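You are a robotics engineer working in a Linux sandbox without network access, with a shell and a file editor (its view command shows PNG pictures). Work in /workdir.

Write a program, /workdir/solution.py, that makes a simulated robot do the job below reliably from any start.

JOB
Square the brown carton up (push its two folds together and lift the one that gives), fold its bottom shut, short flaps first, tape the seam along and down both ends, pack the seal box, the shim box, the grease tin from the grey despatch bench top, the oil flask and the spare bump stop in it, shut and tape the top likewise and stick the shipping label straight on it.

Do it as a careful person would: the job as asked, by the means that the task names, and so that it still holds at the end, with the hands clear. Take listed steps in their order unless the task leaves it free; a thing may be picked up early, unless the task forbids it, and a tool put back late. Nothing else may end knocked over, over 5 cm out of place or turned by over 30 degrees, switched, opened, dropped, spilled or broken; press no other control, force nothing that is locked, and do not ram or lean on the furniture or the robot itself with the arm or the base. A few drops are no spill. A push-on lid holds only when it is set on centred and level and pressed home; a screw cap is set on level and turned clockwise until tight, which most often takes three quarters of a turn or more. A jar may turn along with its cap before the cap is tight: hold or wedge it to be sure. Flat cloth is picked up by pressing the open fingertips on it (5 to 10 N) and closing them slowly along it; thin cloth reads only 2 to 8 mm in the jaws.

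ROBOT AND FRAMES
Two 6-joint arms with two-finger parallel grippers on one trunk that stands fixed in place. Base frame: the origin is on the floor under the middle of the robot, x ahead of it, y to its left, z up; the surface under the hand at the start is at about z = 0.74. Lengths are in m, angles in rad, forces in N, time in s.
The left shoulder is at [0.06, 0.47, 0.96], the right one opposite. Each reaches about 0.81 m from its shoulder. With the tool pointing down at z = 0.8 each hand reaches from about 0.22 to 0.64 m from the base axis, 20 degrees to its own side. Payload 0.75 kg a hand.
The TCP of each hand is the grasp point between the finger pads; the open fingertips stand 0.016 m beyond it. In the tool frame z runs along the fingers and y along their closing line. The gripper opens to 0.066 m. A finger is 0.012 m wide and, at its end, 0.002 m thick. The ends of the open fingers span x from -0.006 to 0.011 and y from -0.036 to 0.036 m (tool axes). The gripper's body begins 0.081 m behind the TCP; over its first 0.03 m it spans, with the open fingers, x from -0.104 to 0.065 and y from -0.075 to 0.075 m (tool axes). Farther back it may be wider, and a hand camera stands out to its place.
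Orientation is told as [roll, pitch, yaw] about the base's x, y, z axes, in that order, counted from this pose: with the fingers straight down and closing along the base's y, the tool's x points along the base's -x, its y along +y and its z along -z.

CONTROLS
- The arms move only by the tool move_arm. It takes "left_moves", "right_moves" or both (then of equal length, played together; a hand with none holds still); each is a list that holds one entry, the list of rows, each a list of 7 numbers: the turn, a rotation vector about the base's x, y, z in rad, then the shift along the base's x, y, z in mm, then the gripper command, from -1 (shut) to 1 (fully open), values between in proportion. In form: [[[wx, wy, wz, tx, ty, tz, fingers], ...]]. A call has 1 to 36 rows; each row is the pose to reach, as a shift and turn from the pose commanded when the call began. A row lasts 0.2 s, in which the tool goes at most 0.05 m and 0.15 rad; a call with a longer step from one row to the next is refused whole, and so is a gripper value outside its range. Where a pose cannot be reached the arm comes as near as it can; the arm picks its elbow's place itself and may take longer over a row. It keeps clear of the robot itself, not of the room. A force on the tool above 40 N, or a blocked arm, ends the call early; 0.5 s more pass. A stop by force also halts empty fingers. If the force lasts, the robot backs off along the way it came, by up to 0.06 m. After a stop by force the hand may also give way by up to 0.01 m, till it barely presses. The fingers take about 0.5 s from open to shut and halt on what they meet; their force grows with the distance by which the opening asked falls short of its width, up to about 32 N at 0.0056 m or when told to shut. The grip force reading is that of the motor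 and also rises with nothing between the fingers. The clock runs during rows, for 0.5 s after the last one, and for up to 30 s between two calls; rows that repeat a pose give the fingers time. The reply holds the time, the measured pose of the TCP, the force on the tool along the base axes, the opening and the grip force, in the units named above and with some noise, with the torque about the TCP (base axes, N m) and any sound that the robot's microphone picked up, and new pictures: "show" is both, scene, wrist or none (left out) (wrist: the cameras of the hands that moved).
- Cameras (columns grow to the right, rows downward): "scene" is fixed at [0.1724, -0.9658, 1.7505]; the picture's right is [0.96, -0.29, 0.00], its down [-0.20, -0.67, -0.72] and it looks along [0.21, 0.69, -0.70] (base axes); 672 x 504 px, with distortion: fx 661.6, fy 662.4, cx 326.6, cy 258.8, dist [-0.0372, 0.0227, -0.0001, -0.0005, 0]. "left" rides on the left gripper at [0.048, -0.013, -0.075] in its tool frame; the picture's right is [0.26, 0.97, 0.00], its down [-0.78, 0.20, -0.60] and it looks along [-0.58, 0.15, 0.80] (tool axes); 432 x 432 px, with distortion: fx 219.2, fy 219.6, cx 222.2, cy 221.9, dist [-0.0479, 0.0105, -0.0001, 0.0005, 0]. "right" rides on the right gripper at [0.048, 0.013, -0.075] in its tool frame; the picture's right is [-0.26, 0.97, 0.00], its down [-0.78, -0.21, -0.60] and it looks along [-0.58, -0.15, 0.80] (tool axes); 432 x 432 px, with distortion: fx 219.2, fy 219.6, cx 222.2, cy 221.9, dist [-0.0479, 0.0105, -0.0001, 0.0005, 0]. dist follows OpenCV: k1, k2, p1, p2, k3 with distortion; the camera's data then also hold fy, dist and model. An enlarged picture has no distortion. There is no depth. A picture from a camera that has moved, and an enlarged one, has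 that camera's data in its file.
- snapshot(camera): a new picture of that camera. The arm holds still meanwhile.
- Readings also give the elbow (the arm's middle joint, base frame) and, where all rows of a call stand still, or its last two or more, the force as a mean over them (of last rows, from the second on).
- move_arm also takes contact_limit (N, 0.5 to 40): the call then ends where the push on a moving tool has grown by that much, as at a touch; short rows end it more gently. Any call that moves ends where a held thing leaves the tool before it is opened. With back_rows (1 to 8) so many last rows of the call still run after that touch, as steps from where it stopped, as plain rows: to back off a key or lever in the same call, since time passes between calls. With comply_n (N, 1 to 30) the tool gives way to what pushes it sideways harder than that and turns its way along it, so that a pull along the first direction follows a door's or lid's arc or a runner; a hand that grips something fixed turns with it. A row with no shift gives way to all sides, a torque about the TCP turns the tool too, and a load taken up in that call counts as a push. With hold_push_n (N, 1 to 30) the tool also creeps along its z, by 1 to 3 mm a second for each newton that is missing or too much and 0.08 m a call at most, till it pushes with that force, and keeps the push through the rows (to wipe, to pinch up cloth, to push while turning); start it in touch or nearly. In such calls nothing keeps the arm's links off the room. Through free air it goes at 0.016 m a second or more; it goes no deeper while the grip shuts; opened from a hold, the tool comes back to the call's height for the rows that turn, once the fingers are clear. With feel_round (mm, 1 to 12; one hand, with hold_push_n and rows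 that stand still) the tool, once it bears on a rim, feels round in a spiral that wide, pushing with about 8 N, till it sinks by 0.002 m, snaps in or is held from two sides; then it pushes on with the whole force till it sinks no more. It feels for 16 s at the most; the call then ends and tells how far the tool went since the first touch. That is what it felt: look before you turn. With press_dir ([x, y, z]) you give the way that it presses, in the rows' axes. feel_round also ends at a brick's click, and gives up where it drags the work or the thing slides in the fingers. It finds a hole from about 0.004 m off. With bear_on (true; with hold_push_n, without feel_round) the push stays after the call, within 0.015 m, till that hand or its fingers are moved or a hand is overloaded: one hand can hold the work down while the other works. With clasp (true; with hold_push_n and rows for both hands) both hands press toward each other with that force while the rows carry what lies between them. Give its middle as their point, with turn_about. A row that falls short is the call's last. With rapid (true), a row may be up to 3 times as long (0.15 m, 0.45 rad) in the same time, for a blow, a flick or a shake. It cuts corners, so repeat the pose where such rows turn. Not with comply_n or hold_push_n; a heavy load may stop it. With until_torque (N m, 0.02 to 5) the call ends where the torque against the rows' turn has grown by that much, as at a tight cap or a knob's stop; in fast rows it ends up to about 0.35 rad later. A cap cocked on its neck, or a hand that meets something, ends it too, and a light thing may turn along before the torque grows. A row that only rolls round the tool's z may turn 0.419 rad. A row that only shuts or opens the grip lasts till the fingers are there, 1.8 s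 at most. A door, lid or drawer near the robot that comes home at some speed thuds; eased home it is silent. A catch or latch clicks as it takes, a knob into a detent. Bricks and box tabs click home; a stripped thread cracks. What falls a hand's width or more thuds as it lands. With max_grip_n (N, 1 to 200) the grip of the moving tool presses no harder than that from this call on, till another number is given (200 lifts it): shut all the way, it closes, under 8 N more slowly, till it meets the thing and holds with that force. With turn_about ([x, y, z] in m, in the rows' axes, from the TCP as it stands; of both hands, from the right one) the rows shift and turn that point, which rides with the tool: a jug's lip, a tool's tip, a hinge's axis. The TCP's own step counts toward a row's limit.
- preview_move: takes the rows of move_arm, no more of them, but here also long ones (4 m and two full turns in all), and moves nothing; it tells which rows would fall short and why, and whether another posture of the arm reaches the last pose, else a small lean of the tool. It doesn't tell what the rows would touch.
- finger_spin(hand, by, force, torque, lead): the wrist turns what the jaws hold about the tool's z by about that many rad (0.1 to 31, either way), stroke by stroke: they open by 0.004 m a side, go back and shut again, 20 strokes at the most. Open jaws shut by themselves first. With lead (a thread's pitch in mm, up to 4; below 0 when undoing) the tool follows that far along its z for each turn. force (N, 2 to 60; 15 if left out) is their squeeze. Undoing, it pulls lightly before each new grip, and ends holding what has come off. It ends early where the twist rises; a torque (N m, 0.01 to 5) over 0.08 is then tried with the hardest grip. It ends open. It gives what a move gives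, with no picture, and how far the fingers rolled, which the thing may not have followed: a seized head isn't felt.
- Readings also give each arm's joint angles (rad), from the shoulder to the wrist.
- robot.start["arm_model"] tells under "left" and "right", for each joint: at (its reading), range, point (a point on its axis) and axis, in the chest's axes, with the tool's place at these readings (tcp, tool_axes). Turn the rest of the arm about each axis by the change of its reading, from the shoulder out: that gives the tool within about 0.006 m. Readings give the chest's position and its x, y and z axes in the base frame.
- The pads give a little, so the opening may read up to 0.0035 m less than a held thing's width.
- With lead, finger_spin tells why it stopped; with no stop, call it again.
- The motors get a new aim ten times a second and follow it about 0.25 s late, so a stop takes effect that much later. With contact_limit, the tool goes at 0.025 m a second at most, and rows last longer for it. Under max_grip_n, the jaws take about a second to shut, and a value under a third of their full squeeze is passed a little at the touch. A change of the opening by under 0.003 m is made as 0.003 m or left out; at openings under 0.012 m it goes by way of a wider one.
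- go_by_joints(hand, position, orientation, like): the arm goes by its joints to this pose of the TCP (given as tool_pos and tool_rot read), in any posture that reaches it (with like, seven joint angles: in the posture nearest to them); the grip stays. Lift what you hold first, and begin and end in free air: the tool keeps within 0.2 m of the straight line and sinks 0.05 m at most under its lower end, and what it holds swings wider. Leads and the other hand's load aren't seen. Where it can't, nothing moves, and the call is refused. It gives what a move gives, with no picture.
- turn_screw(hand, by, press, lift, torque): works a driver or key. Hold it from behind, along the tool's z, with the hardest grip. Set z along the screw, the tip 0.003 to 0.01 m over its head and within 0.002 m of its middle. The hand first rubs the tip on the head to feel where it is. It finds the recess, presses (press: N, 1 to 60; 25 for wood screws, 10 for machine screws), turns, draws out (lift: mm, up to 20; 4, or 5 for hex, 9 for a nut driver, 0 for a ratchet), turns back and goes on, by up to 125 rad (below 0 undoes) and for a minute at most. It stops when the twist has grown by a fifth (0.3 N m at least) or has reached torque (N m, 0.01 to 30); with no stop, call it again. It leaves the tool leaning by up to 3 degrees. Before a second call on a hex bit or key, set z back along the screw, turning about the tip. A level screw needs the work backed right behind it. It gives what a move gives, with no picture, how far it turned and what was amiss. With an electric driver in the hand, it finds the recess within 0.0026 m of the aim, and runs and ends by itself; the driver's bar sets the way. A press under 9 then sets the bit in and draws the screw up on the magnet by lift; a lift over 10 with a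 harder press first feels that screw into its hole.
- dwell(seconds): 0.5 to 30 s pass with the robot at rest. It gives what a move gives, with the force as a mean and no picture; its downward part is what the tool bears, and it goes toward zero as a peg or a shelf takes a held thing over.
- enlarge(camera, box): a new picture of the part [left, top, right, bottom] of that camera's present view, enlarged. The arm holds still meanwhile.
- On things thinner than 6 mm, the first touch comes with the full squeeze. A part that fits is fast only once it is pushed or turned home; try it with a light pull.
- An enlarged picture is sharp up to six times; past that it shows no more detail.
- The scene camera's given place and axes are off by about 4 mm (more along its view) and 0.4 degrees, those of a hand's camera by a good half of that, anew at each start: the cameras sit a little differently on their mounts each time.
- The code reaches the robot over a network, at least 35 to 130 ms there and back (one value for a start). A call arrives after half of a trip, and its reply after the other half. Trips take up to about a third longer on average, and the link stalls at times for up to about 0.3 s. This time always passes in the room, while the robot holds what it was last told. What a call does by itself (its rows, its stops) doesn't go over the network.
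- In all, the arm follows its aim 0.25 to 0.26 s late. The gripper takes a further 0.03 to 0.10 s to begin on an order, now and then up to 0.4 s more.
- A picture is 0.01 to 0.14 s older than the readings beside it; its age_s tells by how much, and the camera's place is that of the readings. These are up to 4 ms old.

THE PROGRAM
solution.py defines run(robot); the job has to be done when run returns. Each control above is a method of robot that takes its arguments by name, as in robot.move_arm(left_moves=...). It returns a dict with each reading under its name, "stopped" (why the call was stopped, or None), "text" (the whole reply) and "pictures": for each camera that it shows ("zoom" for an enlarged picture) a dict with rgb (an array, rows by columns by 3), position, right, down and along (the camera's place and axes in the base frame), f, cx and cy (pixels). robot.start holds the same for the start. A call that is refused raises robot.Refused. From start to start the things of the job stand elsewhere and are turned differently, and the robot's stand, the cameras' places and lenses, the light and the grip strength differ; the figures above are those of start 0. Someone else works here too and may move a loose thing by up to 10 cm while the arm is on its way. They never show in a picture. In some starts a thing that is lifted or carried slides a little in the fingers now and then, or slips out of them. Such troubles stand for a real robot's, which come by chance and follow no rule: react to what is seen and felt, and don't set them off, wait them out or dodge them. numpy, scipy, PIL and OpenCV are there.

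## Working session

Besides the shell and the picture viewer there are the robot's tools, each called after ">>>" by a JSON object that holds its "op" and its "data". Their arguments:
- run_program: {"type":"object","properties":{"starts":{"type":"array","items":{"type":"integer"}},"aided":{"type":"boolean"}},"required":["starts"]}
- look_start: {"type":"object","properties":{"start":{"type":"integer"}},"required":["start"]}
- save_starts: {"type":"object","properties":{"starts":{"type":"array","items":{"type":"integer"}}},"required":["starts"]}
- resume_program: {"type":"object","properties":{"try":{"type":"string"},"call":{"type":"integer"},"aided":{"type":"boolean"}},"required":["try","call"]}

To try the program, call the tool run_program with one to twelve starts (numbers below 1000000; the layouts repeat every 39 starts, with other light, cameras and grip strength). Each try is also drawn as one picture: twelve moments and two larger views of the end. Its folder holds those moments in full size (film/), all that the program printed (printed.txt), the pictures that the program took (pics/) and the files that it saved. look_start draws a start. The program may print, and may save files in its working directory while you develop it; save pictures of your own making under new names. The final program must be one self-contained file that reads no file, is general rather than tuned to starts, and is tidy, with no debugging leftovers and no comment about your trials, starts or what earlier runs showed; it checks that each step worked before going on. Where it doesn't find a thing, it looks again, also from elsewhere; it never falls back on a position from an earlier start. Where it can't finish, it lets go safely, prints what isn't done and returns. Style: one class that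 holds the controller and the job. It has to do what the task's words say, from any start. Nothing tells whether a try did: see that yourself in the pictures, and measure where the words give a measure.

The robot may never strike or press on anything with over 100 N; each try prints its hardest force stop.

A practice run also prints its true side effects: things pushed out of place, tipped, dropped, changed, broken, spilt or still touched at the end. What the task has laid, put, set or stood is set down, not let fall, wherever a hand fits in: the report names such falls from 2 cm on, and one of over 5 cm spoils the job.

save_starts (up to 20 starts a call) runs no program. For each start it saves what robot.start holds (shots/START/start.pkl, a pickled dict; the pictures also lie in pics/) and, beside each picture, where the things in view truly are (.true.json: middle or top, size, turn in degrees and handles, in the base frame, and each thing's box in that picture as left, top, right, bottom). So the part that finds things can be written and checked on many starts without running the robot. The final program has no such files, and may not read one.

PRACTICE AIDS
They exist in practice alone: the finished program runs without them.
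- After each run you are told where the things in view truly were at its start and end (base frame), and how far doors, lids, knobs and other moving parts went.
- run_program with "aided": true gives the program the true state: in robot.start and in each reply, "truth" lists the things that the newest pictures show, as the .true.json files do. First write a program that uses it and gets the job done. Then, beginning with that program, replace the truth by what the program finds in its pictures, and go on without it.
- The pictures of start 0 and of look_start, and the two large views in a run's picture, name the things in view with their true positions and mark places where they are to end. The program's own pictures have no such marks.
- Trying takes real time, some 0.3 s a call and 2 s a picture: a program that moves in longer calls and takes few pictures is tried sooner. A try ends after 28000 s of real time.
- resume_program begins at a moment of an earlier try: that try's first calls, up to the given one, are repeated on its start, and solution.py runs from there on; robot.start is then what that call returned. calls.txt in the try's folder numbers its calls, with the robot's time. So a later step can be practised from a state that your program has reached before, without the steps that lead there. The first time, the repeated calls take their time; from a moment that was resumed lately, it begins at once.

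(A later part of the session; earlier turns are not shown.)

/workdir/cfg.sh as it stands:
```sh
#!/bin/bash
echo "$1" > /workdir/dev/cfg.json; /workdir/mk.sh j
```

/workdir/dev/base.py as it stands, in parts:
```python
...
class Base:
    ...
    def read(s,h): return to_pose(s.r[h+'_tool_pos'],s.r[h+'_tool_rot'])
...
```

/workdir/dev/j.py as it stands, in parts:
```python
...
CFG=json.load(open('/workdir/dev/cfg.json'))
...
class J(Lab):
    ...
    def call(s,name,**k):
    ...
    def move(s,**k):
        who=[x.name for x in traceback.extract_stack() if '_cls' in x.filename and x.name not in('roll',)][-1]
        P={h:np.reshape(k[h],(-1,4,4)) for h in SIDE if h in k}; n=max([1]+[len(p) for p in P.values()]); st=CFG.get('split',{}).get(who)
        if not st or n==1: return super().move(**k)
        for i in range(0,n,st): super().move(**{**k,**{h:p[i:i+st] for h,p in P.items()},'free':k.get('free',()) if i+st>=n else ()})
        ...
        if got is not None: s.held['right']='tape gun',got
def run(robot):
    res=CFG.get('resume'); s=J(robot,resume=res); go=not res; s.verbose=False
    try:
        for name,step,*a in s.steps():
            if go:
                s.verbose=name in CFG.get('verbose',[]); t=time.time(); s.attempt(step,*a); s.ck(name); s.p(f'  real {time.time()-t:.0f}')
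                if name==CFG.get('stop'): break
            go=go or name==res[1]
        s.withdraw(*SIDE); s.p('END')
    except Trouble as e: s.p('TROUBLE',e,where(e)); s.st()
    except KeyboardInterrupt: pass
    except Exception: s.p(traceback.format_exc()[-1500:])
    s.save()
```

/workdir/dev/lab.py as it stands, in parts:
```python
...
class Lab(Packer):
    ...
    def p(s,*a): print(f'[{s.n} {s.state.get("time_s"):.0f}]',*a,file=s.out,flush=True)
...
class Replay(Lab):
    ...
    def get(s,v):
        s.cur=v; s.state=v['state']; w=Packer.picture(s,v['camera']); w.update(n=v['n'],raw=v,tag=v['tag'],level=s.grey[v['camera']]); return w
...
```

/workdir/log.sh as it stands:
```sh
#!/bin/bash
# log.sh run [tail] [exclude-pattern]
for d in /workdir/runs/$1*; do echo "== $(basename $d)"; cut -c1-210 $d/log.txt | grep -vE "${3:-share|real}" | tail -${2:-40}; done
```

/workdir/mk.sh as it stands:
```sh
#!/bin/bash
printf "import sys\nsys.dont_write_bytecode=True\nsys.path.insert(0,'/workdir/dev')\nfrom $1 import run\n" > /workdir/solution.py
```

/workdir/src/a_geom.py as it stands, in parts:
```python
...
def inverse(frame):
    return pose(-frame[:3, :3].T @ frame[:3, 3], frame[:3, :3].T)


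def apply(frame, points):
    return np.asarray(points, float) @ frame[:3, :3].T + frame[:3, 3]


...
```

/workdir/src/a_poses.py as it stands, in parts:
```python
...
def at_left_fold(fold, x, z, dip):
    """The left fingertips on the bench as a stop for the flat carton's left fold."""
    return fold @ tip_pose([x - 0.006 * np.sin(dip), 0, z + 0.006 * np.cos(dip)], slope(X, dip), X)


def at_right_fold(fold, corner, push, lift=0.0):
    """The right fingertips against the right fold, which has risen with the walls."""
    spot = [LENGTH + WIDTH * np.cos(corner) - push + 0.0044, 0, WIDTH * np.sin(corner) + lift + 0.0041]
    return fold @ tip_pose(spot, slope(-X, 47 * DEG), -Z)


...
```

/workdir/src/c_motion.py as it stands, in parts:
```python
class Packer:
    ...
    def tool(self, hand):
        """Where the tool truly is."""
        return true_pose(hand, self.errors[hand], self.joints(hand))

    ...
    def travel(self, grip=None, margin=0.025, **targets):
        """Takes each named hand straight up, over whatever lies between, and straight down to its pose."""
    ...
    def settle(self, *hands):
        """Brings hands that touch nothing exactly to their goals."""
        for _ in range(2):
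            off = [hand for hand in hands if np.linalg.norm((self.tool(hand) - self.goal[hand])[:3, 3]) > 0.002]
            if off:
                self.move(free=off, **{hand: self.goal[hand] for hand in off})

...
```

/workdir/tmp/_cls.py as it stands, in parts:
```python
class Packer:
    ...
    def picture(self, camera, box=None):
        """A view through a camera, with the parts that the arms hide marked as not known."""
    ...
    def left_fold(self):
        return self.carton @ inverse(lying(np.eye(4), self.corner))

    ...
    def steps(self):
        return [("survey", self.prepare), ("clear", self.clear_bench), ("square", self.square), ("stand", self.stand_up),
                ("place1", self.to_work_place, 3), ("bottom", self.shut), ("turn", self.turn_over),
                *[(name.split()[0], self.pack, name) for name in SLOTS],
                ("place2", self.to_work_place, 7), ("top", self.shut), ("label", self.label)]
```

```bash
cd /workdir; cat src/e_bench.py
```

```text
    # ------------------------------------------------------------ the bench and the places for the work

    def survey(self):
        """Finds the carton, the bench's edges, the leaflet's board and everything else."""
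        views = self.overview()
        self.calibrate(views)
        maps, grid, _ = self.above(views, ["card", "grey", "light"], TABLE, (0.12, -0.6), (0.85, 0.6), 0.004)
        top, step = np.maximum(maps["card"], maps["grey"]), [1, 1, 1, -1, -1, -1]
        self.near_edge = grid[np.convolve(top[:70, 25:200].mean(axis=1), step, "valid").argmax() + 3, 0, 0]
        self.left_edge = grid[0, np.convolve(top[50:120, 190:].mean(axis=0), step, "valid").argmin() + 193, 1]
        foot = match({name: maps[name][90:, :225] for name in maps}, grid[90:, :225], BOARD, np.arange(-15, 16, 2) * DEG)[1]
        self.blocks["board"] = board(foot, 0.215)
        for name in THINGS:
            if self.find_near(name, views, pose([0.45, -0.6 if name == "tape gun" else 0.1, TABLE]), 0.35) is None:
                self.spot(name)
        del self.blocks["unseen"]

    def sweep(self, poses, points):
        """Balls that cover these hand poses and carton points, and the arms' least margin."""
        middles, radii, least = [np.reshape(points, (-1, 3))], [np.full(np.size(points) // 3, 0.005)], np.inf
        for hand, frame in poses:
            joints, margin = joints_for(hand, frame)
            balls = arm_balls(hand, joints)
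            middles, radii, least = middles + [balls[0]], radii + [balls[1]], min(least, margin)
        return np.concatenate(middles), np.concatenate(radii), least

    def best_place(self, places, needs, fixed=("label", "tape gun", "board", "stand")):
        """The first of the places where the work has room and is within reach, else the one that comes nearest to it."""
        best = -np.inf, None, None
        for place in places:
            middles, radii, margin = self.sweep(*needs(place))
            gap = min((block_gap(self.blocks[name], middles) - radii).min() for name in fixed)
            merit = min(gap, margin / 7, 0.02)
            if merit > best[0] + 0.001:
                best = merit, place, (middles, radii)
            if merit >= 0.02:
                break
        return best[1:]

    def places_near(self, x, y, degrees, height, turns):
        """Frames on the bench about a wanted one, nearest first."""
        steps = product((0, 0.02, 0.04, -0.02), np.arange(-0.18, 0.07, 0.02), turns)
        steps = sorted(steps, key=lambda step: np.linalg.norm(np.array(step) * [1.3, 1, 0.003]))
        return [standing(x + dx, y + dy, (degrees + turn) * DEG, height) for dx, dy, turn in steps]

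    def plan(self):
        """Chooses the places for squaring, taping and packing, and notes what part of the bench they take."""

        def clasps(frames, spot, tilt, roll=1):
            return [(hand, at_end_wall(hand, frame, spot, tilt * DEG, 0.03, roll)) for frame in frames for hand in SIDE]

        def squaring(fold):
            poses = [("left", at_left_fold(fold, -0.02, 0, 51 * DEG)), ("right", at_right_fold(fold, 0, -0.015)),
                     ("right", hooked(fold, 20 * DEG, -0.02)), ("right", hooked(fold, 137 * DEG))]
            way, spot = standing_up(lying(fold, np.pi / 2))
            points = [carton_points(lying(fold, corner), corner) for corner in np.array([2, 135]) * DEG]
            return poses + clasps(way[::2], spot, 0, -1) + clasps(way[-1:], spot, 56), points

        def taping(low):
            poses, held = [], gun_grasp(52)
            for carton in (low, shifted(low, FLAP[0] * Z - CARD * Z)):
                poses += clasps([carton], 0.028 * Z, 60)
                poses += [(hand, on(hand, carton, degrees)) for hand in SIDE
                          for on, degrees in ((on_short_flap, 0), (on_short_flap, 150), (on_long_flap, 0), (on_long_flap, 90))]
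                poses += [("left", beside_seam(carton, 0)), ("right", gun_frame(carton, 0.14, 0, 90) @ held)]
                poses += [("right", gun_frame(carton, x, z, dip) @ held) for x, z, dip in ((0.14, 0.1, 90), (-0.15, 0, 35), (-0.16, 0, 56))]
            gun = [apply(gun_frame(low, x, 0, dip), GUN_BALLS[:, :3] + [0.02, 0.04, 0]) for x, dip in ((0.14, 90), (-0.16, 56))]
            return poses, np.concatenate([carton_points(low, flaps=np.r_[OPEN, SHUT]), *gun])

        def packing(carton):
            poses = [("left", shifted(in_slot(carton, name), rise * Z)) for name in SLOTS for rise in (0, 0.1)]
            way, spot = turning_over(shifted(self.work_place, FLAP[0] * Z), carton)
            poses += clasps([carton], 0.028 * Z, 63) + clasps(way[-1:], spot, -35) + clasps(way[12:13], spot, 7)
            return poses, carton_points(carton, flaps=np.r_[OPEN, SHUT])

        edge = self.near_edge
        self.fold_place, first = self.best_place(self.places_near(max(0.37, edge + 0.11), 0.04, -90, 0, (0, 8, -8, 16, -16)), squaring)
        self.work_place, second = self.best_place(self.places_near(max(0.35, edge + 0.12), -0.1, -38, ON_END, (0, 8, -8, -16)), taping)
        self.pack_place, third = self.best_place(self.places_near(max(0.35, edge + 0.13), -0.05, -75, ON_END, (0, 6, -8, -16)), packing)
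        stood = standing_up(lying(self.fold_place, np.pi / 2))[0][-1]
        points = [carton_points(lying(fold, 0.03), 0.03) for fold in self.drag_way()]
        points += [carton_points(blend(*ends, share)) for ends in ((stood, self.work_place), (self.pack_place, self.work_place))
                   for share in (0, 0.3, 0.6)]
        middles, radii = (np.concatenate(parts) for parts in zip(first, second, third, self.sweep([], points)[:2]))
        low = middles[:, 2] - radii < TABLE + 0.05
        self.taken = middles[low, :2], radii[low]

    def spare_room(self, name, place):
        """How far an item at this place is from the part of the bench that the work takes."""
        middles, radii = self.taken
        frame, half = thing_block(name, place)
        return (block_gap((frame, half), np.c_[middles, np.full(len(radii), frame[2, 3])]) - radii).min()

    # ------------------------------------------------------------ items

    def merit(self, hand, frame, blocks):
        """How well a hand can get to a pose among blocks: its least gap or joint margin, in m, up to 12 mm."""
        joints, margin = joints_for(hand, frame)
        if margin < 0:
            return margin
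        middles, radii = arm_balls(hand, joints)
        gap = min((block_gap(block, middles) - radii).min() for block in blocks)
        return min(gap, margin / 10, joints_for(hand, leaned(hand, shifted(frame, 0.06 * Z)), joints)[1] / 5, 0.012)

    def around(self, name, **instead):
        """The blocks round a thing; the hands' fingertips may come down to the bench and to flat card."""
        blocks = {**self.blocks, **instead}
        return [(shifted(frame, -0.01 * Z), half) if other == "bench" or other == "carton" and min(half) < 0.01 else (frame, half)
                for other, (frame, half) in blocks.items() if other != name]

    def grasps(self, name, hand, place, leans, blocks):
        """Usable tool poses round an item at this place, the most fitting first."""
        length, width, height, _ = THINGS[name]
        middle = np.array([-0.008 * (name == "oil flask"), 0, height / 2])
        home = bearing(place[:3, 3] - shoulder(hand)) - bearing(place[:, 0])
        turns = home + np.arange(0, 360, 20) * DEG if length == width else np.array([0, np.pi])
        found = []
        for lean, tilt, turn in product(leans, (0, 12, -12) if length != width else [0], turns):
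            grasp = pose(middle, rot(Z * turn) @ hand_axes(lean, tilt)) @ pose(-FINGERTIP)
            merit = self.merit(hand, place @ grasp, blocks)
            if merit > -0.002:
                found.append((merit - 2e-4 * (abs(lean - leans[0]) + abs(tilt)) - 1e-3 * abs(wrap(turn - home)), grasp))
        return [grasp for _, grasp in sorted(found, key=lambda entry: -entry[0])]

    def packing_grasps(self, name, place, offsets=(0, 10, -10, 20, -20)):
        """Grasps by which an item can be set level into the carton when that stands ready for packing."""
        blocks = self.around(name, carton=carton_block(self.pack_place, np.pi / 2, np.r_[OPEN, SHUT]))
        return self.grasps(name, "left", place, SLOTS[name][2] + np.array(offsets), blocks)

    def pick(self, name, hand, choose, force):
        """Grips a thing by the grasp that choose gives for its place, with a last look on the way down."""
        for _ in range(4):
            place = self.places[name]
            grasp = choose(place)
            self.travel(grip={hand: 1}, **{hand: place @ grasp @ pose(-0.09 * Z)})
            if self.find_near(name, [self.picture(hand)], place, 0.02, 10) is None:
                self.spot(name)
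            elif np.abs(difference(place, self.places[name]) * [1, 1, 0, 0, 0, 0.1]).max() < 0.015:
                break
        else:
            raise Trouble(f"the {name} is not where it was seen")
        target = self.places[name] @ grasp
        self.move(free=[hand], **{hand: target @ pose(-0.045 * Z)})
        self.settle(hand)
        self.move(speed=0.05, **{hand: target})
        self.move(grip={hand: -1}, rest=7, options={"max_grip_n": force})
        self.held[hand] = name, inverse(self.tool(hand)) @ self.places[name]
        del self.blocks[name]

    def holds(self, hand):
        """Whether the jaws stand at the width of what they should hold."""
        name = self.held[hand][0]
        return -0.011 < self.opening(hand) - (0.022 if name == "tape gun" else 2 * THINGS[name][1]) < 0.005

    def take_item(self, name, hand, choose):
        """Picks an item up, after a look at how it sits between the fingers."""
        self.pick(name, hand, choose, 10)
        meant = self.held[hand][1]
        place = self.find_near(name, [self.picture(hand)], self.places[name], 0.02, 20)
        self.blocks.pop(name, None)
        if place is not None:
            self.held[hand] = name, inverse(self.tool(hand)) @ place
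        if not self.holds(hand) or np.linalg.norm((self.held[hand][1] - meant)[:3, 3]) > 0.015:
            self.release(hand)
            raise Trouble(f"the {name} was not gripped properly")
        self.move(speed=0.1, free=[hand], **{hand: self.raised(hand, 0.07)})

    def release(self, hand, gap=0.008):
        """Opens the jaws a little, and notes where the thing now stands."""
        name, frame = self.held.pop(hand)
        place = self.tool(hand) @ frame
        self.places[name] = standing(*place[:2, 3], bearing(place[:, 0]), 0)
        self.blocks[name] = thing_block(name, self.places[name])
        self.move(grip={hand: min(1.0, (self.opening(hand) + gap + 0.002) / 0.033 - 1)}, rest=3)

    def set_down(self, hand, place):
        """Sets what the hand holds down on the bench."""
        name, frame = self.held[hand]
        target = shifted(place @ inverse(frame), 0.001 * Z)
        self.travel(**{hand: leaned(hand, shifted(target, 0.07 * Z))})
        self.move(free=[hand], **{hand: shifted(target, 0.02 * Z)})
        self.move(speed=0.02, **{hand: target})
        if not self.holds(hand):
            raise Trouble(f"the {name} slipped out")
        self.release(hand, 0.016)
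        self.move(free=[hand], speed=0.1, **{hand: [self.back_off(hand, 0.04), leaned(hand, shifted(self.back_off(hand, 0.04), 0.05 * Z))]})

    def ready(self, name, place):
        return self.spare_room(name, place) > 0.015 and len(self.packing_grasps(name, place)) > 0

    def parking(self, name, hand, grasp, final=True):
        """A free place for an item held by this grasp: out of the work's way if final, else just nearer to the left arm."""
        size, blocks = THINGS[name][0], self.around(name)
        spots = level_grid((max(self.near_edge, 0.2) + size + 0.01, -0.2), (0.66, self.left_edge - size - 0.005), 0.02, TABLE).reshape(-1, 3)
        others = [block for other, block in self.blocks.items() if other not in (name, "bench")]
        free = np.min([block_gap(block, spots + 0.01 * Z) for block in others], axis=0) - size
        away = (np.linalg.norm(spots[:, None, :2] - self.taken[0], axis=2) - self.taken[1]).min(axis=1) - size
        far = np.linalg.norm((spots - shoulder("left"))[:, :2], axis=1)
        now = np.linalg.norm((self.places[name][:3, 3] - shoulder("left"))[:2])
        usable = (free > 0.012) & (away > 0.005 if final else far < now - 0.06)
        worth = np.minimum(free, 0.035) + final * np.minimum(away, 0.04) - (0.1 if final else 1) * np.abs(far - 0.35)
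        for k in sorted(np.nonzero(usable)[0], key=lambda k: -worth[k])[:60]:
            home = bearing(spots[k] - shoulder(hand)) - bearing(-grasp[:, 0])
            for turn in (0, 0.7, -0.7, 1.5, -1.5, 2.3, -2.3):
                place = standing(*spots[k, :2], home + turn, 0)
                if self.merit(hand, place @ grasp, blocks) > 0.006 and (not final or self.ready(name, place)):
                    return place
        return None

    def park(self, name):
        """Moves an item out of the work's way, or at least towards the left arm."""
        self.spot(name)
        if self.ready(name, self.places[name]):
            return
        lean = SLOTS[name][2]
        for final, (hand, leans) in product((True, False), (("left", [max(lean, 0), 10, 25, 40, 50, -20]), ("right", [45, 30, 15, 0]))):
            for grasp in self.grasps(name, hand, self.places[name], leans, self.around(name))[:4]:
                place = self.parking(name, hand, grasp, final)
                if place is not None:
                    self.withdraw(OTHER[hand])
                    self.take_item(name, hand, lambda seen: self.checked(name, hand, seen, grasp))
                    return self.set_down(hand, place)
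        raise Trouble(f"there is no way to move the {name} aside")

    def checked(self, name, hand, place, grasp):
        if self.merit(hand, place @ grasp, self.around(name)) < -0.006:
            raise Trouble(f"the {name} cannot be gripped as planned")
        return grasp

    def clear_bench(self):
        """Moves aside the items that are in the work's way or that could not be packed from where they are."""
        for _ in range(4):
            names = [name for name in SLOTS if not self.ready(name, self.places[name])]
            for name in sorted(names, key=lambda name: -self.places[name][1, 3]):
                try:
                    self.park(name)
                except Trouble as trouble:
                    self.recover(trouble)
        for name in SLOTS:
            if self.spare_room(name, self.places[name]) < 0:
                raise Trouble(f"the {name} is still in the way")
```

```bash
cd /workdir; cat src/b_vision.py
```

```text
# ---------------------------------------------------------------- pictures


def arm_foot(hand, errors):
    return shifted(turned(np.eye(4), errors[6:9], shoulder(hand)), errors[9:12])


def true_pose(hand, errors, joints):
    """True tool pose for joint readings. Errors: six joint offsets, the arm's turn and shift, its camera's."""
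    return arm_foot(hand, errors) @ forward(hand, joints + errors[:6])


def camera_pose(picture):
    left, _, right = np.linalg.svd(np.array([picture["right"], picture["down"], picture["along"]], float).T)
    return pose(picture["position"], left @ right)


def straighten(picture):
    """The picture's lens matrix and its colours, free of distortion."""
    lens = np.array([[picture["f"], 0, picture["cx"]], [0, picture["f"], picture["cy"]], [0, 0, 1]])
    rgb = picture["rgb"]
    if "dist" in picture:
        real = lens + np.diag([0, picture["fy"] - picture["f"], 0])
        rgb = cv2.undistort(rgb, real, np.array(picture["dist"], float), None, lens)
    return lens, cv2.GaussianBlur(rgb.astype(np.float32), (0, 0), 0.7)


def bench_colour(view, eye, rgb):
    """The colour of the grey bench in this view, or None if too little of it shows."""
    pixels = np.round(project(view, eye, level_grid((0.25, -0.75), (0.53, 0.35), 0.006, TABLE).reshape(-1, 3)))
    columns, rows = pixels[((pixels >= 0) & (pixels < rgb.shape[1::-1])).all(axis=1)].astype(int).T
    colours = rgb[rows, columns]
    colours = colours[(colours.min(axis=1) > np.maximum(0.75 * colours.max(axis=1), 60)) & (colours[:, 2] > 0.95 * colours[:, 0])]
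    if len(colours) < 200:
        return None
    return np.median(colours[colours[:, 1] > 0.7 * np.percentile(colours[:, 1], 80)], axis=0)


def band(value, low, high, soft):
    return np.clip(np.minimum(value - low, high - value) / soft + 0.5, 0, 1)


def colour_maps(rgb):
    """A map of each colour that matters, from a picture in which the bench is 1, 1, 1."""
    hue, saturation, value = np.moveaxis(cv2.cvtColor(rgb, cv2.COLOR_RGB2HSV), 2, 0)
    hue = (hue + 60) % 360 - 60
    maps = {name: band(hue, *hues, 5) * band(saturation, *saturations, 0.1) * band(value, dark, 9, 0.15)
            for name, (hues, saturations, dark) in COLOURS.items()}
    return dict(maps, value=value, warmth=rgb[..., 0] - rgb[..., 2], dark=band(value, -1, 0.6, 0.3),
                light=np.log(np.clip(cv2.morphologyEx(rgb.min(axis=2), cv2.MORPH_CLOSE, np.ones((5, 5))), 0.7, 1.5)))


def level_grid(low, high, step, height):
    """Points on a level plane; rows run along x and columns along y."""
    return np.stack(np.meshgrid(*[np.arange(a, b, step) for a, b in zip(low, high)], [height], indexing="ij"), -1)[:, :, 0]


def project(view, eye, points):
    local = (np.asarray(points, float) - eye[:3, 3]) @ eye[:3, :3]
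    return local[..., :2] / np.maximum(local[..., 2:], 1e-3) * view["lens"][0, 0] + view["lens"][:2, 2]


def sample(image, pixels):
    return map_coordinates(image, [pixels[..., 1], pixels[..., 0]], order=1)


def silhouette(view, eye, boxes):
    mask = np.zeros(view["value"].shape, np.uint8)
    for pixels in project(view, eye, corners(boxes)):
        hull = cv2.convexHull(np.round(np.clip(pixels, -9000, 9000) * 16).astype(np.int32))
        cv2.fillConvexPoly(mask, hull, 1, shift=4)
    return mask


def box_points(boxes, which, spots):
    middles, turns, halves = boxes
    return middles[which] + np.einsum("ni,nij->nj", spots * halves[which], turns[which])


def outline(view, eye, boxes):
    """Points on the boxes' edges that lie on their common outline: boxes, spots, pixels and normals."""
    which, spots, runs = [], [], []
    for k, half in enumerate(boxes[2]):
        for axis in np.nonzero(half > 0.004)[0]:
            steps = (np.arange(int(half[axis] / 0.005) + 1) + 0.5) / (int(half[axis] / 0.005) + 1) * 2 - 1
            for corner in CUBE[CUBE[:, axis] > 0]:
                spots.append(np.where(np.arange(3) == axis, steps[:, None], corner))
                which += [k] * len(steps)
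                runs += [boxes[1][k, axis]] * len(steps)
    which, spots, runs = np.array(which), np.concatenate(spots), np.array(runs)
    points = box_points(boxes, which, spots)
    pixels = project(view, eye, points)
    normals = (project(view, eye, points + 1e-3 * runs) - pixels)[:, ::-1] * [1, -1]
    normals /= np.linalg.norm(normals, axis=1)[:, None] + 1e-9
    beyond = np.einsum("nci,ni->nc", project(view, eye, corners(boxes))[which] - pixels[:, None], normals)
    normals *= -np.sign(beyond.mean(axis=1))[:, None]
    keep = (np.minimum(beyond.max(axis=1), -beyond.min(axis=1)) < 0.01) & ((points - eye[:3, 3]) @ eye[:3, 2] > 0.03)
    mask = silhouette(view, eye, boxes).astype(np.float32)
    for off in (2, 4):
        keep &= sample(mask, pixels + off * normals) < 0.3
    keep &= sample(view["known"], pixels) > 0.99
    return which[keep], spots[keep], pixels[keep], normals[keep]


def warm_edges(view, pixels, normals, reach):
    """How far along each normal, within reach, a warm colour ends; NaN where it does not."""
    steps = np.arange(-reach - 3, reach + 3.1, 0.5)
    line = pixels[:, None] + normals[:, None] * steps[:, None]
    warmth, known = sample(view["warmth"], line), sample(view["known"], line) > 0.99
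    fall = warmth[:, 4:-8] - warmth[:, 8:-4]
    fall *= known[:, :-12] & known[:, 12:] & (warmth[:, :-12] > 0.1) & (warmth[:, 12:] < 0.5 * warmth[:, :-12])
    weighted = fall / np.maximum(warmth[:, :-12], 0.2) / (1 + 0.7 * (steps[6:-6] / reach) ** 2)
    best = np.clip(weighted.argmax(axis=1), 1, fall.shape[1] - 2)
    before, peak, after = (fall[np.arange(len(best)), best + k] for k in (-1, 0, 1))
    offset = steps[6:-6][best] + np.clip(0.25 * (before - after) / np.minimum(before - 2 * peak + after, -1e-6), -1, 1)
    return np.where((peak > 0.04) & (before > 0) & (after > 0), offset, np.nan)


def fit_outline(views, scene, spread, reaches, start=None):
    """Fits a warm coloured thing's outline to views. scene(x) gives its boxes and the cameras' poses.

    Returns x, whose parts lie about 0 by spread, and the share of the visible outline that fits.
    """
    x, spread = np.zeros(len(spread)) if start is None else np.array(start, float), np.array(spread, float)
    for reach in reaches:
        (boxes, eyes), edges, count = scene(x), [], 0
        for view, eye in zip(views, eyes):
            which, spots, pixels, normals = outline(view, eye, boxes)
            scale = view["lens"][0, 0] / np.linalg.norm(boxes[0].mean(axis=0) - eye[:3, 3])
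            offsets = warm_edges(view, pixels, normals, max(2.0, round(reach * scale)))
            found = np.isfinite(offsets)
            edges.append((which[found], spots[found], (pixels + normals * offsets[:, None])[found], normals[found], scale))
            count += len(found)

        def misfit(guess):
            boxes, eyes = scene(guess)
            return np.concatenate([((project(view, eye, box_points(boxes, which, spots)) - pixels) * normals).sum(axis=1) / scale
                                   for view, eye, (which, spots, pixels, normals, scale) in zip(views, eyes, edges)])

        for _ in range(3):
            gaps = misfit(x)
            slopes = np.array([misfit(x + step) - gaps for step in np.diag(1e-3 * spread)]).T / 1e-3
            weights = 1 / (1 + (4 * gaps / reach) ** 2) / (0.6 * reach) ** 2
            normal = slopes.T @ (weights[:, None] * slopes) + np.eye(len(x))
            x -= spread * np.linalg.solve(normal, slopes.T @ (weights * gaps) + x / spread)
    return x, np.sum(np.abs(misfit(x)) < 0.002) / max(count, 20)


def search(score, spread, rounds=7, count=60):
    """Seeks the best scoring x near 0 by ever narrower random draws."""
    chance, x, spread = np.random.default_rng(0), np.zeros(len(spread)), np.array(spread, float)
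    for _ in range(rounds):
        draws = np.r_[[x], x + spread * chance.normal(size=(count, len(x)))]
        best = draws[np.argsort([-score(draw) for draw in draws])[:count // 6]]
        x, spread = best.mean(axis=0), 0.3 * spread + 0.7 * best.std(axis=0)
    return x


def from_above(views, eyes, names, height, low, high, step):
    """The views' mean of each named map on a level plane, the plane's points and how well each is seen."""
    grid = level_grid(low, high, step, height)
    sums, total = np.zeros((len(names), *grid.shape[:2]), np.float32), np.zeros(grid.shape[:2], np.float32)
    for view, eye in zip(views, eyes):
        pixels = project(view, eye, grid).astype(np.float32)
        distance = np.linalg.norm(grid - eye[:3, 3], axis=2)
        weight = cv2.remap(view["known"], pixels, None, cv2.INTER_LINEAR) * ((eye[2, 3] - height) / distance) ** 4
        weight *= np.minimum(view["lens"][0, 0] / distance / 1000, 1.5) ** 2
        sums += [weight * cv2.remap(view[name], pixels, None, cv2.INTER_LINEAR) for name in names]
        total += weight
    return dict(zip(names, sums / (total + 1e-4))), grid, total


def patch(shape, points):
    """Which points lie in a disc or a rectangle."""
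    local = points - shape[:2]
    return np.linalg.norm(local, axis=-1) < shape[2] if len(shape) == 3 else (np.abs(local) < shape[2:]).all(axis=-1)


def match(maps, grid, pattern, angles):
    """The best place for a pattern in maps from above: its score and its frame."""
    step = grid[1, 0, 0] - grid[0, 0, 0]
    size = max(np.linalg.norm(shape[:2]) + np.linalg.norm(shape[2:]) for _, _, shape, *_ in pattern)
    line = step * np.arange(-int(size / step), int(size / step) + 1)
    best = -np.inf, None
    for angle in angles:
        points = np.stack(np.meshgrid(line, line, indexing="ij"), -1) @ rot(Z * angle)[:2, :2]
        kernels = {}
        for name, weight, shape, *holes in pattern:
            part = patch(np.array(shape), points) & ~np.any([patch(np.array(hole), points) for hole in holes], axis=0)
            kernels[name] = kernels.get(name, 0) + weight * part / part.sum()
        score = sum(cv2.filter2D(maps[name], -1, kernel, borderType=cv2.BORDER_REPLICATE) for name, kernel in kernels.items())
        if score.max() > best[0]:
            best = score.max(), pose(grid[np.unravel_index(score.argmax(), score.shape)], rot(Z * angle))
    return best
```

```bash
cd /workdir; ./log.sh 056 30; ls runs | tail -20; cat dev/g.py | sed -n 1,60p
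```

```text
== 056_start0
[116 211]   drag L [0.261 0.241 1.062] e[1. 1. 2.] F[ 1 -1 -4] o0.0659 R [ 0.436 -0.242  0.777] e[-1.  0.  1.] F[-4 -1  3] o0.0659
[117 214]   drag L [0.261 0.24  1.063] e[1. 0. 3.] F[ 2 -1 -3] o0.0659 R [ 0.438 -0.242  0.77 ] e[ 1.  1. -1.] F[-4 -3  8] o0.0655
[118 217]   drag L [0.261 0.24  1.063] e[1. 0. 3.] F[ 2 -1 -2] o0.0659 R [ 0.363 -0.148  0.771] e[15.  5. -0.] F[7 2 4] o0.0655
[119 218]   drag L [0.261 0.24  1.063] e[1. 0. 3.] F[ 2 -1 -1] o0.0659 R [ 0.35  -0.147  0.819] e[  2.   6. -12.] F[ 0  0 -8] o0.0659
[123 221] locate [ 0.385 -0.149] -63 err [ 5. -5. -1. -0.] moved [35. -4. 27.] th 2/2 [0 0 0 0] [0 0 0 0 0 0 0 0]
[125 226]   drag L [ 0.319 -0.027  0.776] e[-0.  0. -0.] F[ 2 -2  4] o0.0659 R [ 0.443 -0.264  0.779] e[ 0. -1.  2.] F[2 0 4] o0.0659
[126 229]   drag L [ 0.319 -0.03   0.765] e[-0. -3. -6.] F[-3  5  8] o0.0659 R [ 0.444 -0.261  0.769] e[ 2.  2. -1.] F[-4 -4  9] o0.0659
[127 232]   drag L [ 0.364 -0.014  0.763] e[16. -8. -7.] F[-3  8 14] o0.0655 R [ 0.375 -0.272  0.771] e[27.  1.  1.] F[10 -5  8] o0.0647
[128 233]   drag L [ 0.358 -0.011  0.813] e[  9.  -4. -18.] F[ 5 -7 -4] o0.0659 R [ 0.349 -0.266  0.814] e[  1.   7. -17.] F[-1  0 -6] o0.0659
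[132 235] locate [ 0.374 -0.146] -85 err [ 5. -6. -1. -0.] moved [24. -1.  5.] th 2/2 [0 0 0 0] [0 0 0 0 0 0 0 0]
[134 242]   open_blank L [0.355 0.083 0.766] e[-0. -0.  2.] F[ 1 -2  4] o0.0659 R [ 0.392 -0.376  0.767] e[-0.  0. -0.] F[-6  0  5] o0.0659
[135 244]   open_blank L [0.354 0.084 0.755] e[-1.  1. -1.] F[-2  3  5] o0.0659 R [ 0.392 -0.376  0.76 ] e[-0.  0.  1.] F[-6 -1  5] o0.0659
[136 246]   open_blank L [0.36  0.064 0.757] e[3. 3. 2.] F[-6 10  7] o0.0659 R [ 0.395 -0.361  0.758] e[ 4. -9. -1.] F[ 7 -6 -7] o0.0659
[137 247]   open_blank L [0.362 0.065 0.759] e[5. 3. 4.] F[ 7 -4 -1] o0.0659 R [ 0.392 -0.351  0.773] e[ 2. -6. -0.] F[ 7 -4 -7] o0.0659
[138 248]   open_blank L [0.362 0.065 0.76 ] e[5. 2. 4.] F[ 5 -3 -1] o0.0659 R [ 0.393 -0.346  0.791] e[ 3. -8.  0.] F[ 8 -5 -8] o0.0659
[139 249]   open_blank L [0.362 0.065 0.76 ] e[5. 2. 5.] F[ 6 -2 -1] o0.0659 R [ 0.394 -0.342  0.813] e[  5. -10.  -0.] F[ 8 -5 -8] o0.0659
[140 251]   open_blank L [0.363 0.066 0.761] e[6. 3. 6.] F[3 0 2] o0.0659 R [ 0.395 -0.337  0.84 ] e[  7. -17.  -0.] F[ -1 -12  -3] o0.0659
[141 252]   open_blank L [0.363 0.069 0.762] e[6. 4. 7.] F[3 2 5] o0.0659 R [ 0.397 -0.326  0.877] e[ 11. -24.   1.] F[  0 -13  -3] o0.0659
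[142 254]   open_blank L [0.365 0.074 0.762] e[8. 8. 8.] F[-5 13 10] o0.0659 R [ 0.407 -0.312  0.907] e[ 23. -41.   5.] F[  0 -23   4] o0.0655
[143 255] text ['stopped in row 4 (right hand): the arm was blocked (hand on something outside); the commanded pose is now the measured one']
[143 255]   open_blank L [0.366 0.075 0.763] e[9. 8. 9.] F[0 0 3] o0.0659 R [ 0.414 -0.31   0.915] e[ 33. -80.  -5.] F[-3  0  2] o0.0659
[143 255] RECOVER a move was stopped (stopped in row 4 (right hand): the arm was blocked (hand on something outside); the commanded pose is now the measured one) ['attempt', 'square', 'open_blank', 'move', 'pla
[143 255] L [0.366 0.075 0.763] e[0. 0. 0.] F[0 0 3] o0.0659 R [ 0.414 -0.31   0.915] e[0. 0. 0.] F[-3  0  2] o0.0659
048_start21
048_start25
048_start4
049_start10
049_start12
049_start16
049_start20
049_start24
049_start35
049_start5
049_start7
050_start0
050_start21
051_start21
052_start21
053_start21
054_start0
054_start12
055_start0
056_start0
from lab import *
ROLLER=np.array([.1415,-.05,.029])
HEAD=-38*DEG
class G(Lab):
    def dry(s): return 'Fake' in str(s.robot)
    def upright(s,tag='',guess=None):
        C,th,f=s.look(tag)
        if C is None or s.dry(): return guess
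        x=unit(C[:3,0]*[1,1,0]); x*=np.sign(x@heading(HEAD)); return pose(C[:3,3],axes(Z,x))
    def fold_frame(s,F):
        c=s.truth.get('carton')
        if c: R=rot(Z*c['yaw']*DEG); F=pose(np.r_[c['centre'][:2],TABLE]-R[:,0]*.12,R)
        return F
    def square(s,F):
        def stop(x,z,e): return F@tip_pose([x-.006*np.sin(e),0,z+.006*np.cos(e)],slope(X,e),X)
        def poke(x,z,e=47*DEG): return F@tip_pose([LENGTH+WIDTH+x+.006*np.sin(e),0,z+.006*np.cos(e)],slope(-X,e),-Z)
        def hook(corner,push=0.,lift=0.):
            dip=68*DEG; R=axes(slope(-X,dip),-Y)
            top=np.array([LENGTH+WIDTH*np.cos(corner)-0.066/np.sin(dip)-push,0,2*CARD+WIDTH*np.sin(corner)+lift])
            return F@pose(top+0.033*np.array([np.sin(dip),0,-np.cos(dip)]),R)@pose(-FINGERTIP)
        e0,e1=73*DEG,51*DEG
        s.swing(left=stop(-.012,.08,e0),right=poke(.012,.08))
        s.move(left=stop(-.012,.008,e0),right=poke(.012,.008),free=SIDE); s.settle(*SIDE)
        s.move(left=stop(-.012,0,e0),right=poke(.012,.0015),speed=.015); s.st('down')
        s.move(left=stop(.010,-.001,e0),right=poke(-.012,.0015),speed=.03); s.st('push'); s.look()
        for t in(6,12,20,30,45,60,75):
            t*=DEG; push=np.interp(t/DEG,[0,12,30,50],[.014,.022,.022,.008]); e=np.interp(t/DEG,[30,70],[e0,e1])
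            s.move(left=stop(.008,-.001,e),right=poke(WIDTH*(np.cos(t)-1)-push,WIDTH*np.sin(t)-.002),speed=.05); s.st(); s.look(f'{t/DEG:.0f}')
        s.move(left=stop(.002,0,e1),right=[poke(WIDTH*(np.cos(t)-1),WIDTH*np.sin(t)) for t in np.array([65,55,45,35,25])*DEG][-1],speed=.1)
        s.move(right=shifted(s.goal['right'],F[:3,:3]@[.04,0,.02]),speed=.1,free=['right']); C,th,f=s.look('released'); th=max(th,15*DEG)
        s.move(right=shifted(s.goal['right'],Z*.07),free=['right']); s.swing(right=hook(th,-.02,.06))
        s.move(right=[hook(th,-.02,0),hook(th,.004,0)],speed=.08); s.st('hooked'); s.look()
        def arc(a,b,n=8):
            return [hook(t*DEG,np.interp(t,[70,95,137],[.006,.004,0]),np.interp(t,[30,70,88,137],[.003,0,-.012,-.012])) for t in np.linspace(a,b,n)[1:]]
        s.move(right=arc(th/DEG,92),speed=.08); s.st(); s.look('92')
        s.move(left=[stop(-.02,.008,e1),stop(-.07,.08,e1),stop(-.14,.18,e1)],free=['left']); s.st(); s.look('alone')
        s.move(right=arc(92,137),speed=.06,rest=4); s.st(); s.look('137')
        s.move(right=[hook(t*DEG,.0,np.interp(t,[90,137],[.012,-.004])) for t in np.linspace(137,90,8)[1:]],speed=.08)
        s.move(right=shifted(s.goal['right'],[0,-.05,.06]),free=['right']); return s.look('free')[0]
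    def clasp(s,hold,way,force=3,tag=''):
        """hold(hand,carton pose,gap); way: the carton's poses"""
        o=dict(hold_push_n=force,clasp=True)
        s.swing(**{h:leaned(h,shifted(hold(h,way[0],.04),Z*.08)) for h in SIDE}); s.move(**{h:hold(h,way[0],.012) for h in SIDE},free=SIDE)
        s.move(**{h:hold(h,way[0],-.002) for h in SIDE},speed=.04,rest=0); s.move(**{h:s.goal[h] for h in SIDE},rest=6,options=o); s.st('clasp')
        s.move(**{h:[hold(h,P,-.002) for P in way[1:-1]] for h in SIDE},speed=.1,spin=.5,rest=0,options=o); s.st(); s.look(tag)
        s.move(**{h:hold(h,way[-1],-.002) for h in SIDE},speed=.03,options=o); s.st(); s.look('down')
        s.move(**{h:hold(h,way[-1],.025) for h in SIDE},speed=.08,free=SIDE); s.st()
        s.move(**{h:leaned(h,shifted(hold(h,way[-1],.04),Z*.12)) for h in SIDE},free=SIDE); return s.upright(tag,way[-1])
    def stand(s,C):
        mid=C[:3,3]; long=unit(C[:3,0]*[1,1,0]); P0=pose(mid,axes(-np.cross(Z,long),long)); up=P0[:3,:3].T@Z
        def hold(h,P,gap): return P@tip_pose(-SIDE[h]*X*(LENGTH/2+CARD+gap)+up*.028+Z*.02,SIDE[h]*X,Z)
        def at(a,extra=0):
            P=turned(P0,-long*a,mid); P[2,3]=TABLE+(WIDTH/2+CARD)*np.cos(a)+(CREASE[0]+FLAP[0])*np.sin(a)+extra; return P
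        return s.clasp(hold,[P0]+[at(a*DEG,.02) for a in(0,15,30,45,60,75,90)]+[at(90*DEG,-.001)],tag='stood')
    def carry(s,K,place,tilt=56*DEG):
        def hold(h,P,gap): return P@tip_pose(-SIDE[h]*X*(LENGTH/2+CARD+gap+.006*np.sin(tilt))+Z*.025,slope(SIDE[h]*X,tilt),-Z)
        return s.clasp(hold,[K]+[shifted(blend(K,place,k),Z*.015) for k in np.linspace(0,1,7)]+[shifted(place,-Z*.001)],tag='carried')
    def on_flap(s,K,side,angle,r,lean,along=0.,press=0.):
        """tips on the outer face of upper flap side (0..3), finger line along its crease"""
        out=heading((side-1)*np.pi/2); short=side%2; z=-np.sin(lean)*out-np.cos(lean)*Z; x=-np.cos(lean)*out+np.sin(lean)*Z
```

View /workdir/start0/pics/000_scene.png

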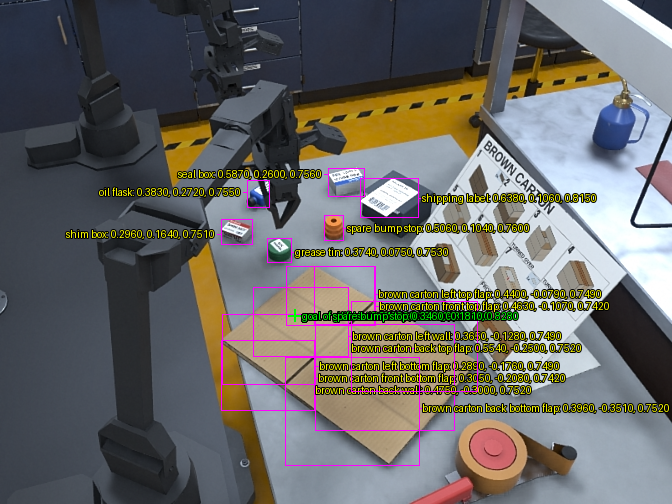

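```bash
cd /workdir; python3 - <<'E'
import re
s=open('dev/j.py').read()
s=s.replace("def run(robot):\n    res=CFG.get('resume'); s=J(robot,resume=res); go=not res; s.verbose=False\n    try:\n",
"""    def steps(s):
        S=super().steps(); k=[x[0] for x in S].index('square'); return S[:k]+[('drag',s.drag)]+S[k:]
if CFG.get('patch'): exec(compile(open(f"/workdir/dev/{CFG['patch']}.py").read(),'patch_cls','exec'))
def run(robot):
    res=CFG.get('resume'); s=J(robot,resume=res); go=not res; s.verbose=False
    try:
""")
open('dev/j.py','w').write(s)
E
cat > dev/p1.py <<'E'
def open_blank(s,extra):
    fold, steep = s.left_fold(), 73 * DEG
    def wide(z): return dict(left=at_left_fold(fold, -0.012, z, steep), right=at_right_fold(fold, 0, -0.012, z + 0.0015))
    def note(tag,cams=('left','right')):
        s.truth={}
        for c in cams: s.picture(c)
        c=s.truth.get('carton'); I=inverse(fold)
        s.p(tag,'tips',*[(apply(I@s.tool(h),FINGERTIP)*1e3).round(1) for h in SIDE],'carton',c and (apply(I,c['centre'])*1e3).round(1),[s.truth[w]['now'] for w in('left wall','right wall') if w in s.truth])
    s.travel(grip={"left": 1, "right": 1}, **wide(0.06))
    s.move(free=SIDE, **wide(0.008)); s.settle(*SIDE); s.move(speed=0.015, **wide(0)); note('down')
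    for x in (-.004,.002,.008,.014):
        s.move(speed=0.03, left=at_left_fold(fold, x, 0, steep)); note(f'L {x}',['left'])
    s.move(speed=0.03, left=at_left_fold(fold, -.012, 0, steep))
    for x in (-.004,.002,.008,):
        s.move(speed=0.03, right=at_right_fold(fold, 0, x, .0015)); note(f'R {x}',['right'])
    s.move(speed=0.03, left=at_left_fold(fold, -.006, 0, steep)); note('L back')
    for F in (3,8,14,20):
        s.move(rest=12,options=dict(hold_push_n=F,clasp=True),left=s.goal['left'],right=s.goal['right']) if F==3 else s.call('move_arm',left_moves=[[[0]*6+[1]]*12],right_moves=[[[0]*6+[1]]*12],hold_push_n=F,clasp=True)
        note(f'F {F}')
    for k in range(4):
        s.call('move_arm',left_moves=[[[0]*6+[1]]*5],right_moves=[[[0,0,0,0,0,min(15,5*i+5),1] for i in range(5)]],hold_push_n=20,clasp=True); note(f'up {k}')
    raise KeyboardInterrupt
J.open_blank=open_blank
E
./cfg.sh '{"resume":["054_start0","clear"],"stop":"square","fatal":true,"patch":"p1","verbose":["square"]}'
```

```text
(no output)
```

>>> {"op": "resume_program", "data": {"try": "054_start0", "call": 113, "aided": true}}

```text
start 0: the program ran to its end; ended at 276 s after 67 calls; force stops 0; side effects: none; picture: runs/057_start0/film.png
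truly, at the start (base frame, m): brown carton middle [0.384, -0.157, 0.742], turned -57.0 degrees; seal box middle [0.587, 0.26, 0.756], turned -176.0 degrees; brown carton inside top [0.346, -0.181, 0.828], turned -57.0 degrees; shim box middle [0.296, 0.164, 0.751], turned -44.0 degrees; grease tin middle [0.374, 0.075, 0.753], turned -70.0 degrees; oil flask middle [0.383, 0.272, 0.755], turned -150.0 degrees; spare bump stop middle [0.506, 0.104, 0.76], turned -136.0 degrees; shipping label middle [0.638, 0.106, 0.815], turned -61.0 degrees; brown carton left wall middle [0.365, -0.128, 0.749], turned to 2.0 degrees (shut 90.0, open 0.0); brown carton left bottom flap middle [0.289, -0.176, 0.749], turned to 0.0 degrees (shut 90.0, open 0.0); brown carton front bottom flap middle [0.305, -0.208, 0.742], turned to 0.0 degrees (shut 90.0, open 0.0); brown carton left top flap middle [0.44, -0.079, 0.749], turned to 0.0 degrees (shut 90.0, open 0.0); brown carton front top flap middle [0.463, -0.107, 0.742], turned to 0.0 degrees (shut 90.0, open 0.0); brown carton back wall middle [0.475, -0.3, 0.752], turned to 178.0 degrees (shut 90.0, open 0.0); brown carton back bottom flap middle [0.396, -0.351, 0.752], turned to 0.0 degrees (shut 90.0, open 0.0); brown carton back top flap middle [0.554, -0.25, 0.752], turned to 0.0 degrees (shut 90.0, open 0.0)
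truly, at the end (base frame, m): seal box middle [0.587, 0.26, 0.756], turned -176.0 degrees; brown carton inside top [0.312, 0.0, 0.828], turned -95.0 degrees; shim box middle [0.469, 0.244, 0.751], turned -28.0 degrees; grease tin middle [0.262, 0.22, 0.753], turned 165.0 degrees; oil flask middle [0.411, 0.345, 0.755], turned 159.0 degrees; spare bump stop middle [0.527, 0.364, 0.76], turned -118.0 degrees; shipping label middle [0.638, 0.106, 0.815], turned -61.0 degrees; brown carton back wall middle [0.341, -0.173, 0.752], turned to 178.0 degrees (shut 90.0, open 0.0); brown carton right wall middle [0.338, -0.208, 0.745], turned to 2.0 degrees (shut 90.0, open 0.0); brown carton back top flap middle [0.434, -0.182, 0.752], turned to 0.1 degrees (shut 90.0, open 0.0); brown carton right top flap middle [0.427, -0.216, 0.745], turned to -0.0 degrees (shut 90.0, open 0.0); brown carton left wall middle [0.359, 0.031, 0.749], turned to 2.0 degrees (shut 90.0, open 0.0); brown carton front top flap middle [0.45, -0.013, 0.742], turned to 0.1 degrees (shut 90.0, open 0.0); brown carton back bottom flap middle [0.247, -0.165, 0.752], turned to 0.0 degrees (shut 90.0, open 0.0); brown carton right bottom flap middle [0.248, -0.2, 0.745], turned to -0.0 degrees (shut 90.0, open 0.0); brown carton front bottom flap middle [0.263, 0.004, 0.742], turned to 0.1 degrees (shut 90.0, open 0.0)
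truly, parts that move: brown carton left wall turns from 90 (shut) to 0 (open) degrees: 2 at the start, 2 to 2 on the way, 2 at the end; brown carton left bottom flap turns from 90 (shut) to 0 (open) degrees: 0 at the start, 0 to 0 on the way, 0 at the end; brown carton front bottom flap turns from 90 (shut) to 0 (open) degrees: 0 at the start, 0 to 0.1 on the way, 0.1 at the end; brown carton left top flap turns from 90 (shut) to 0 (open) degrees: 0 at the start, 0 to 0.1 on the way, 0.1 at the end; brown carton front top flap turns from 90 (shut) to 0 (open) degrees: 0 at the start, 0 to 0.1 on the way, 0.1 at the end; brown carton back wall turns from 90 (shut) to 0 (open) degrees: 178 at the start, 178 to 178 on the way, 178 at the end; brown carton back bottom flap turns from 90 (shut) to 0 (open) degrees: 0 at the start, 0 to 0 on the way, 0 at the end; brown carton back top flap turns from 90 (shut) to 0 (open) degrees: 0 at the start, -1.8 to 0.1 on the way, 0.1 at the end
```

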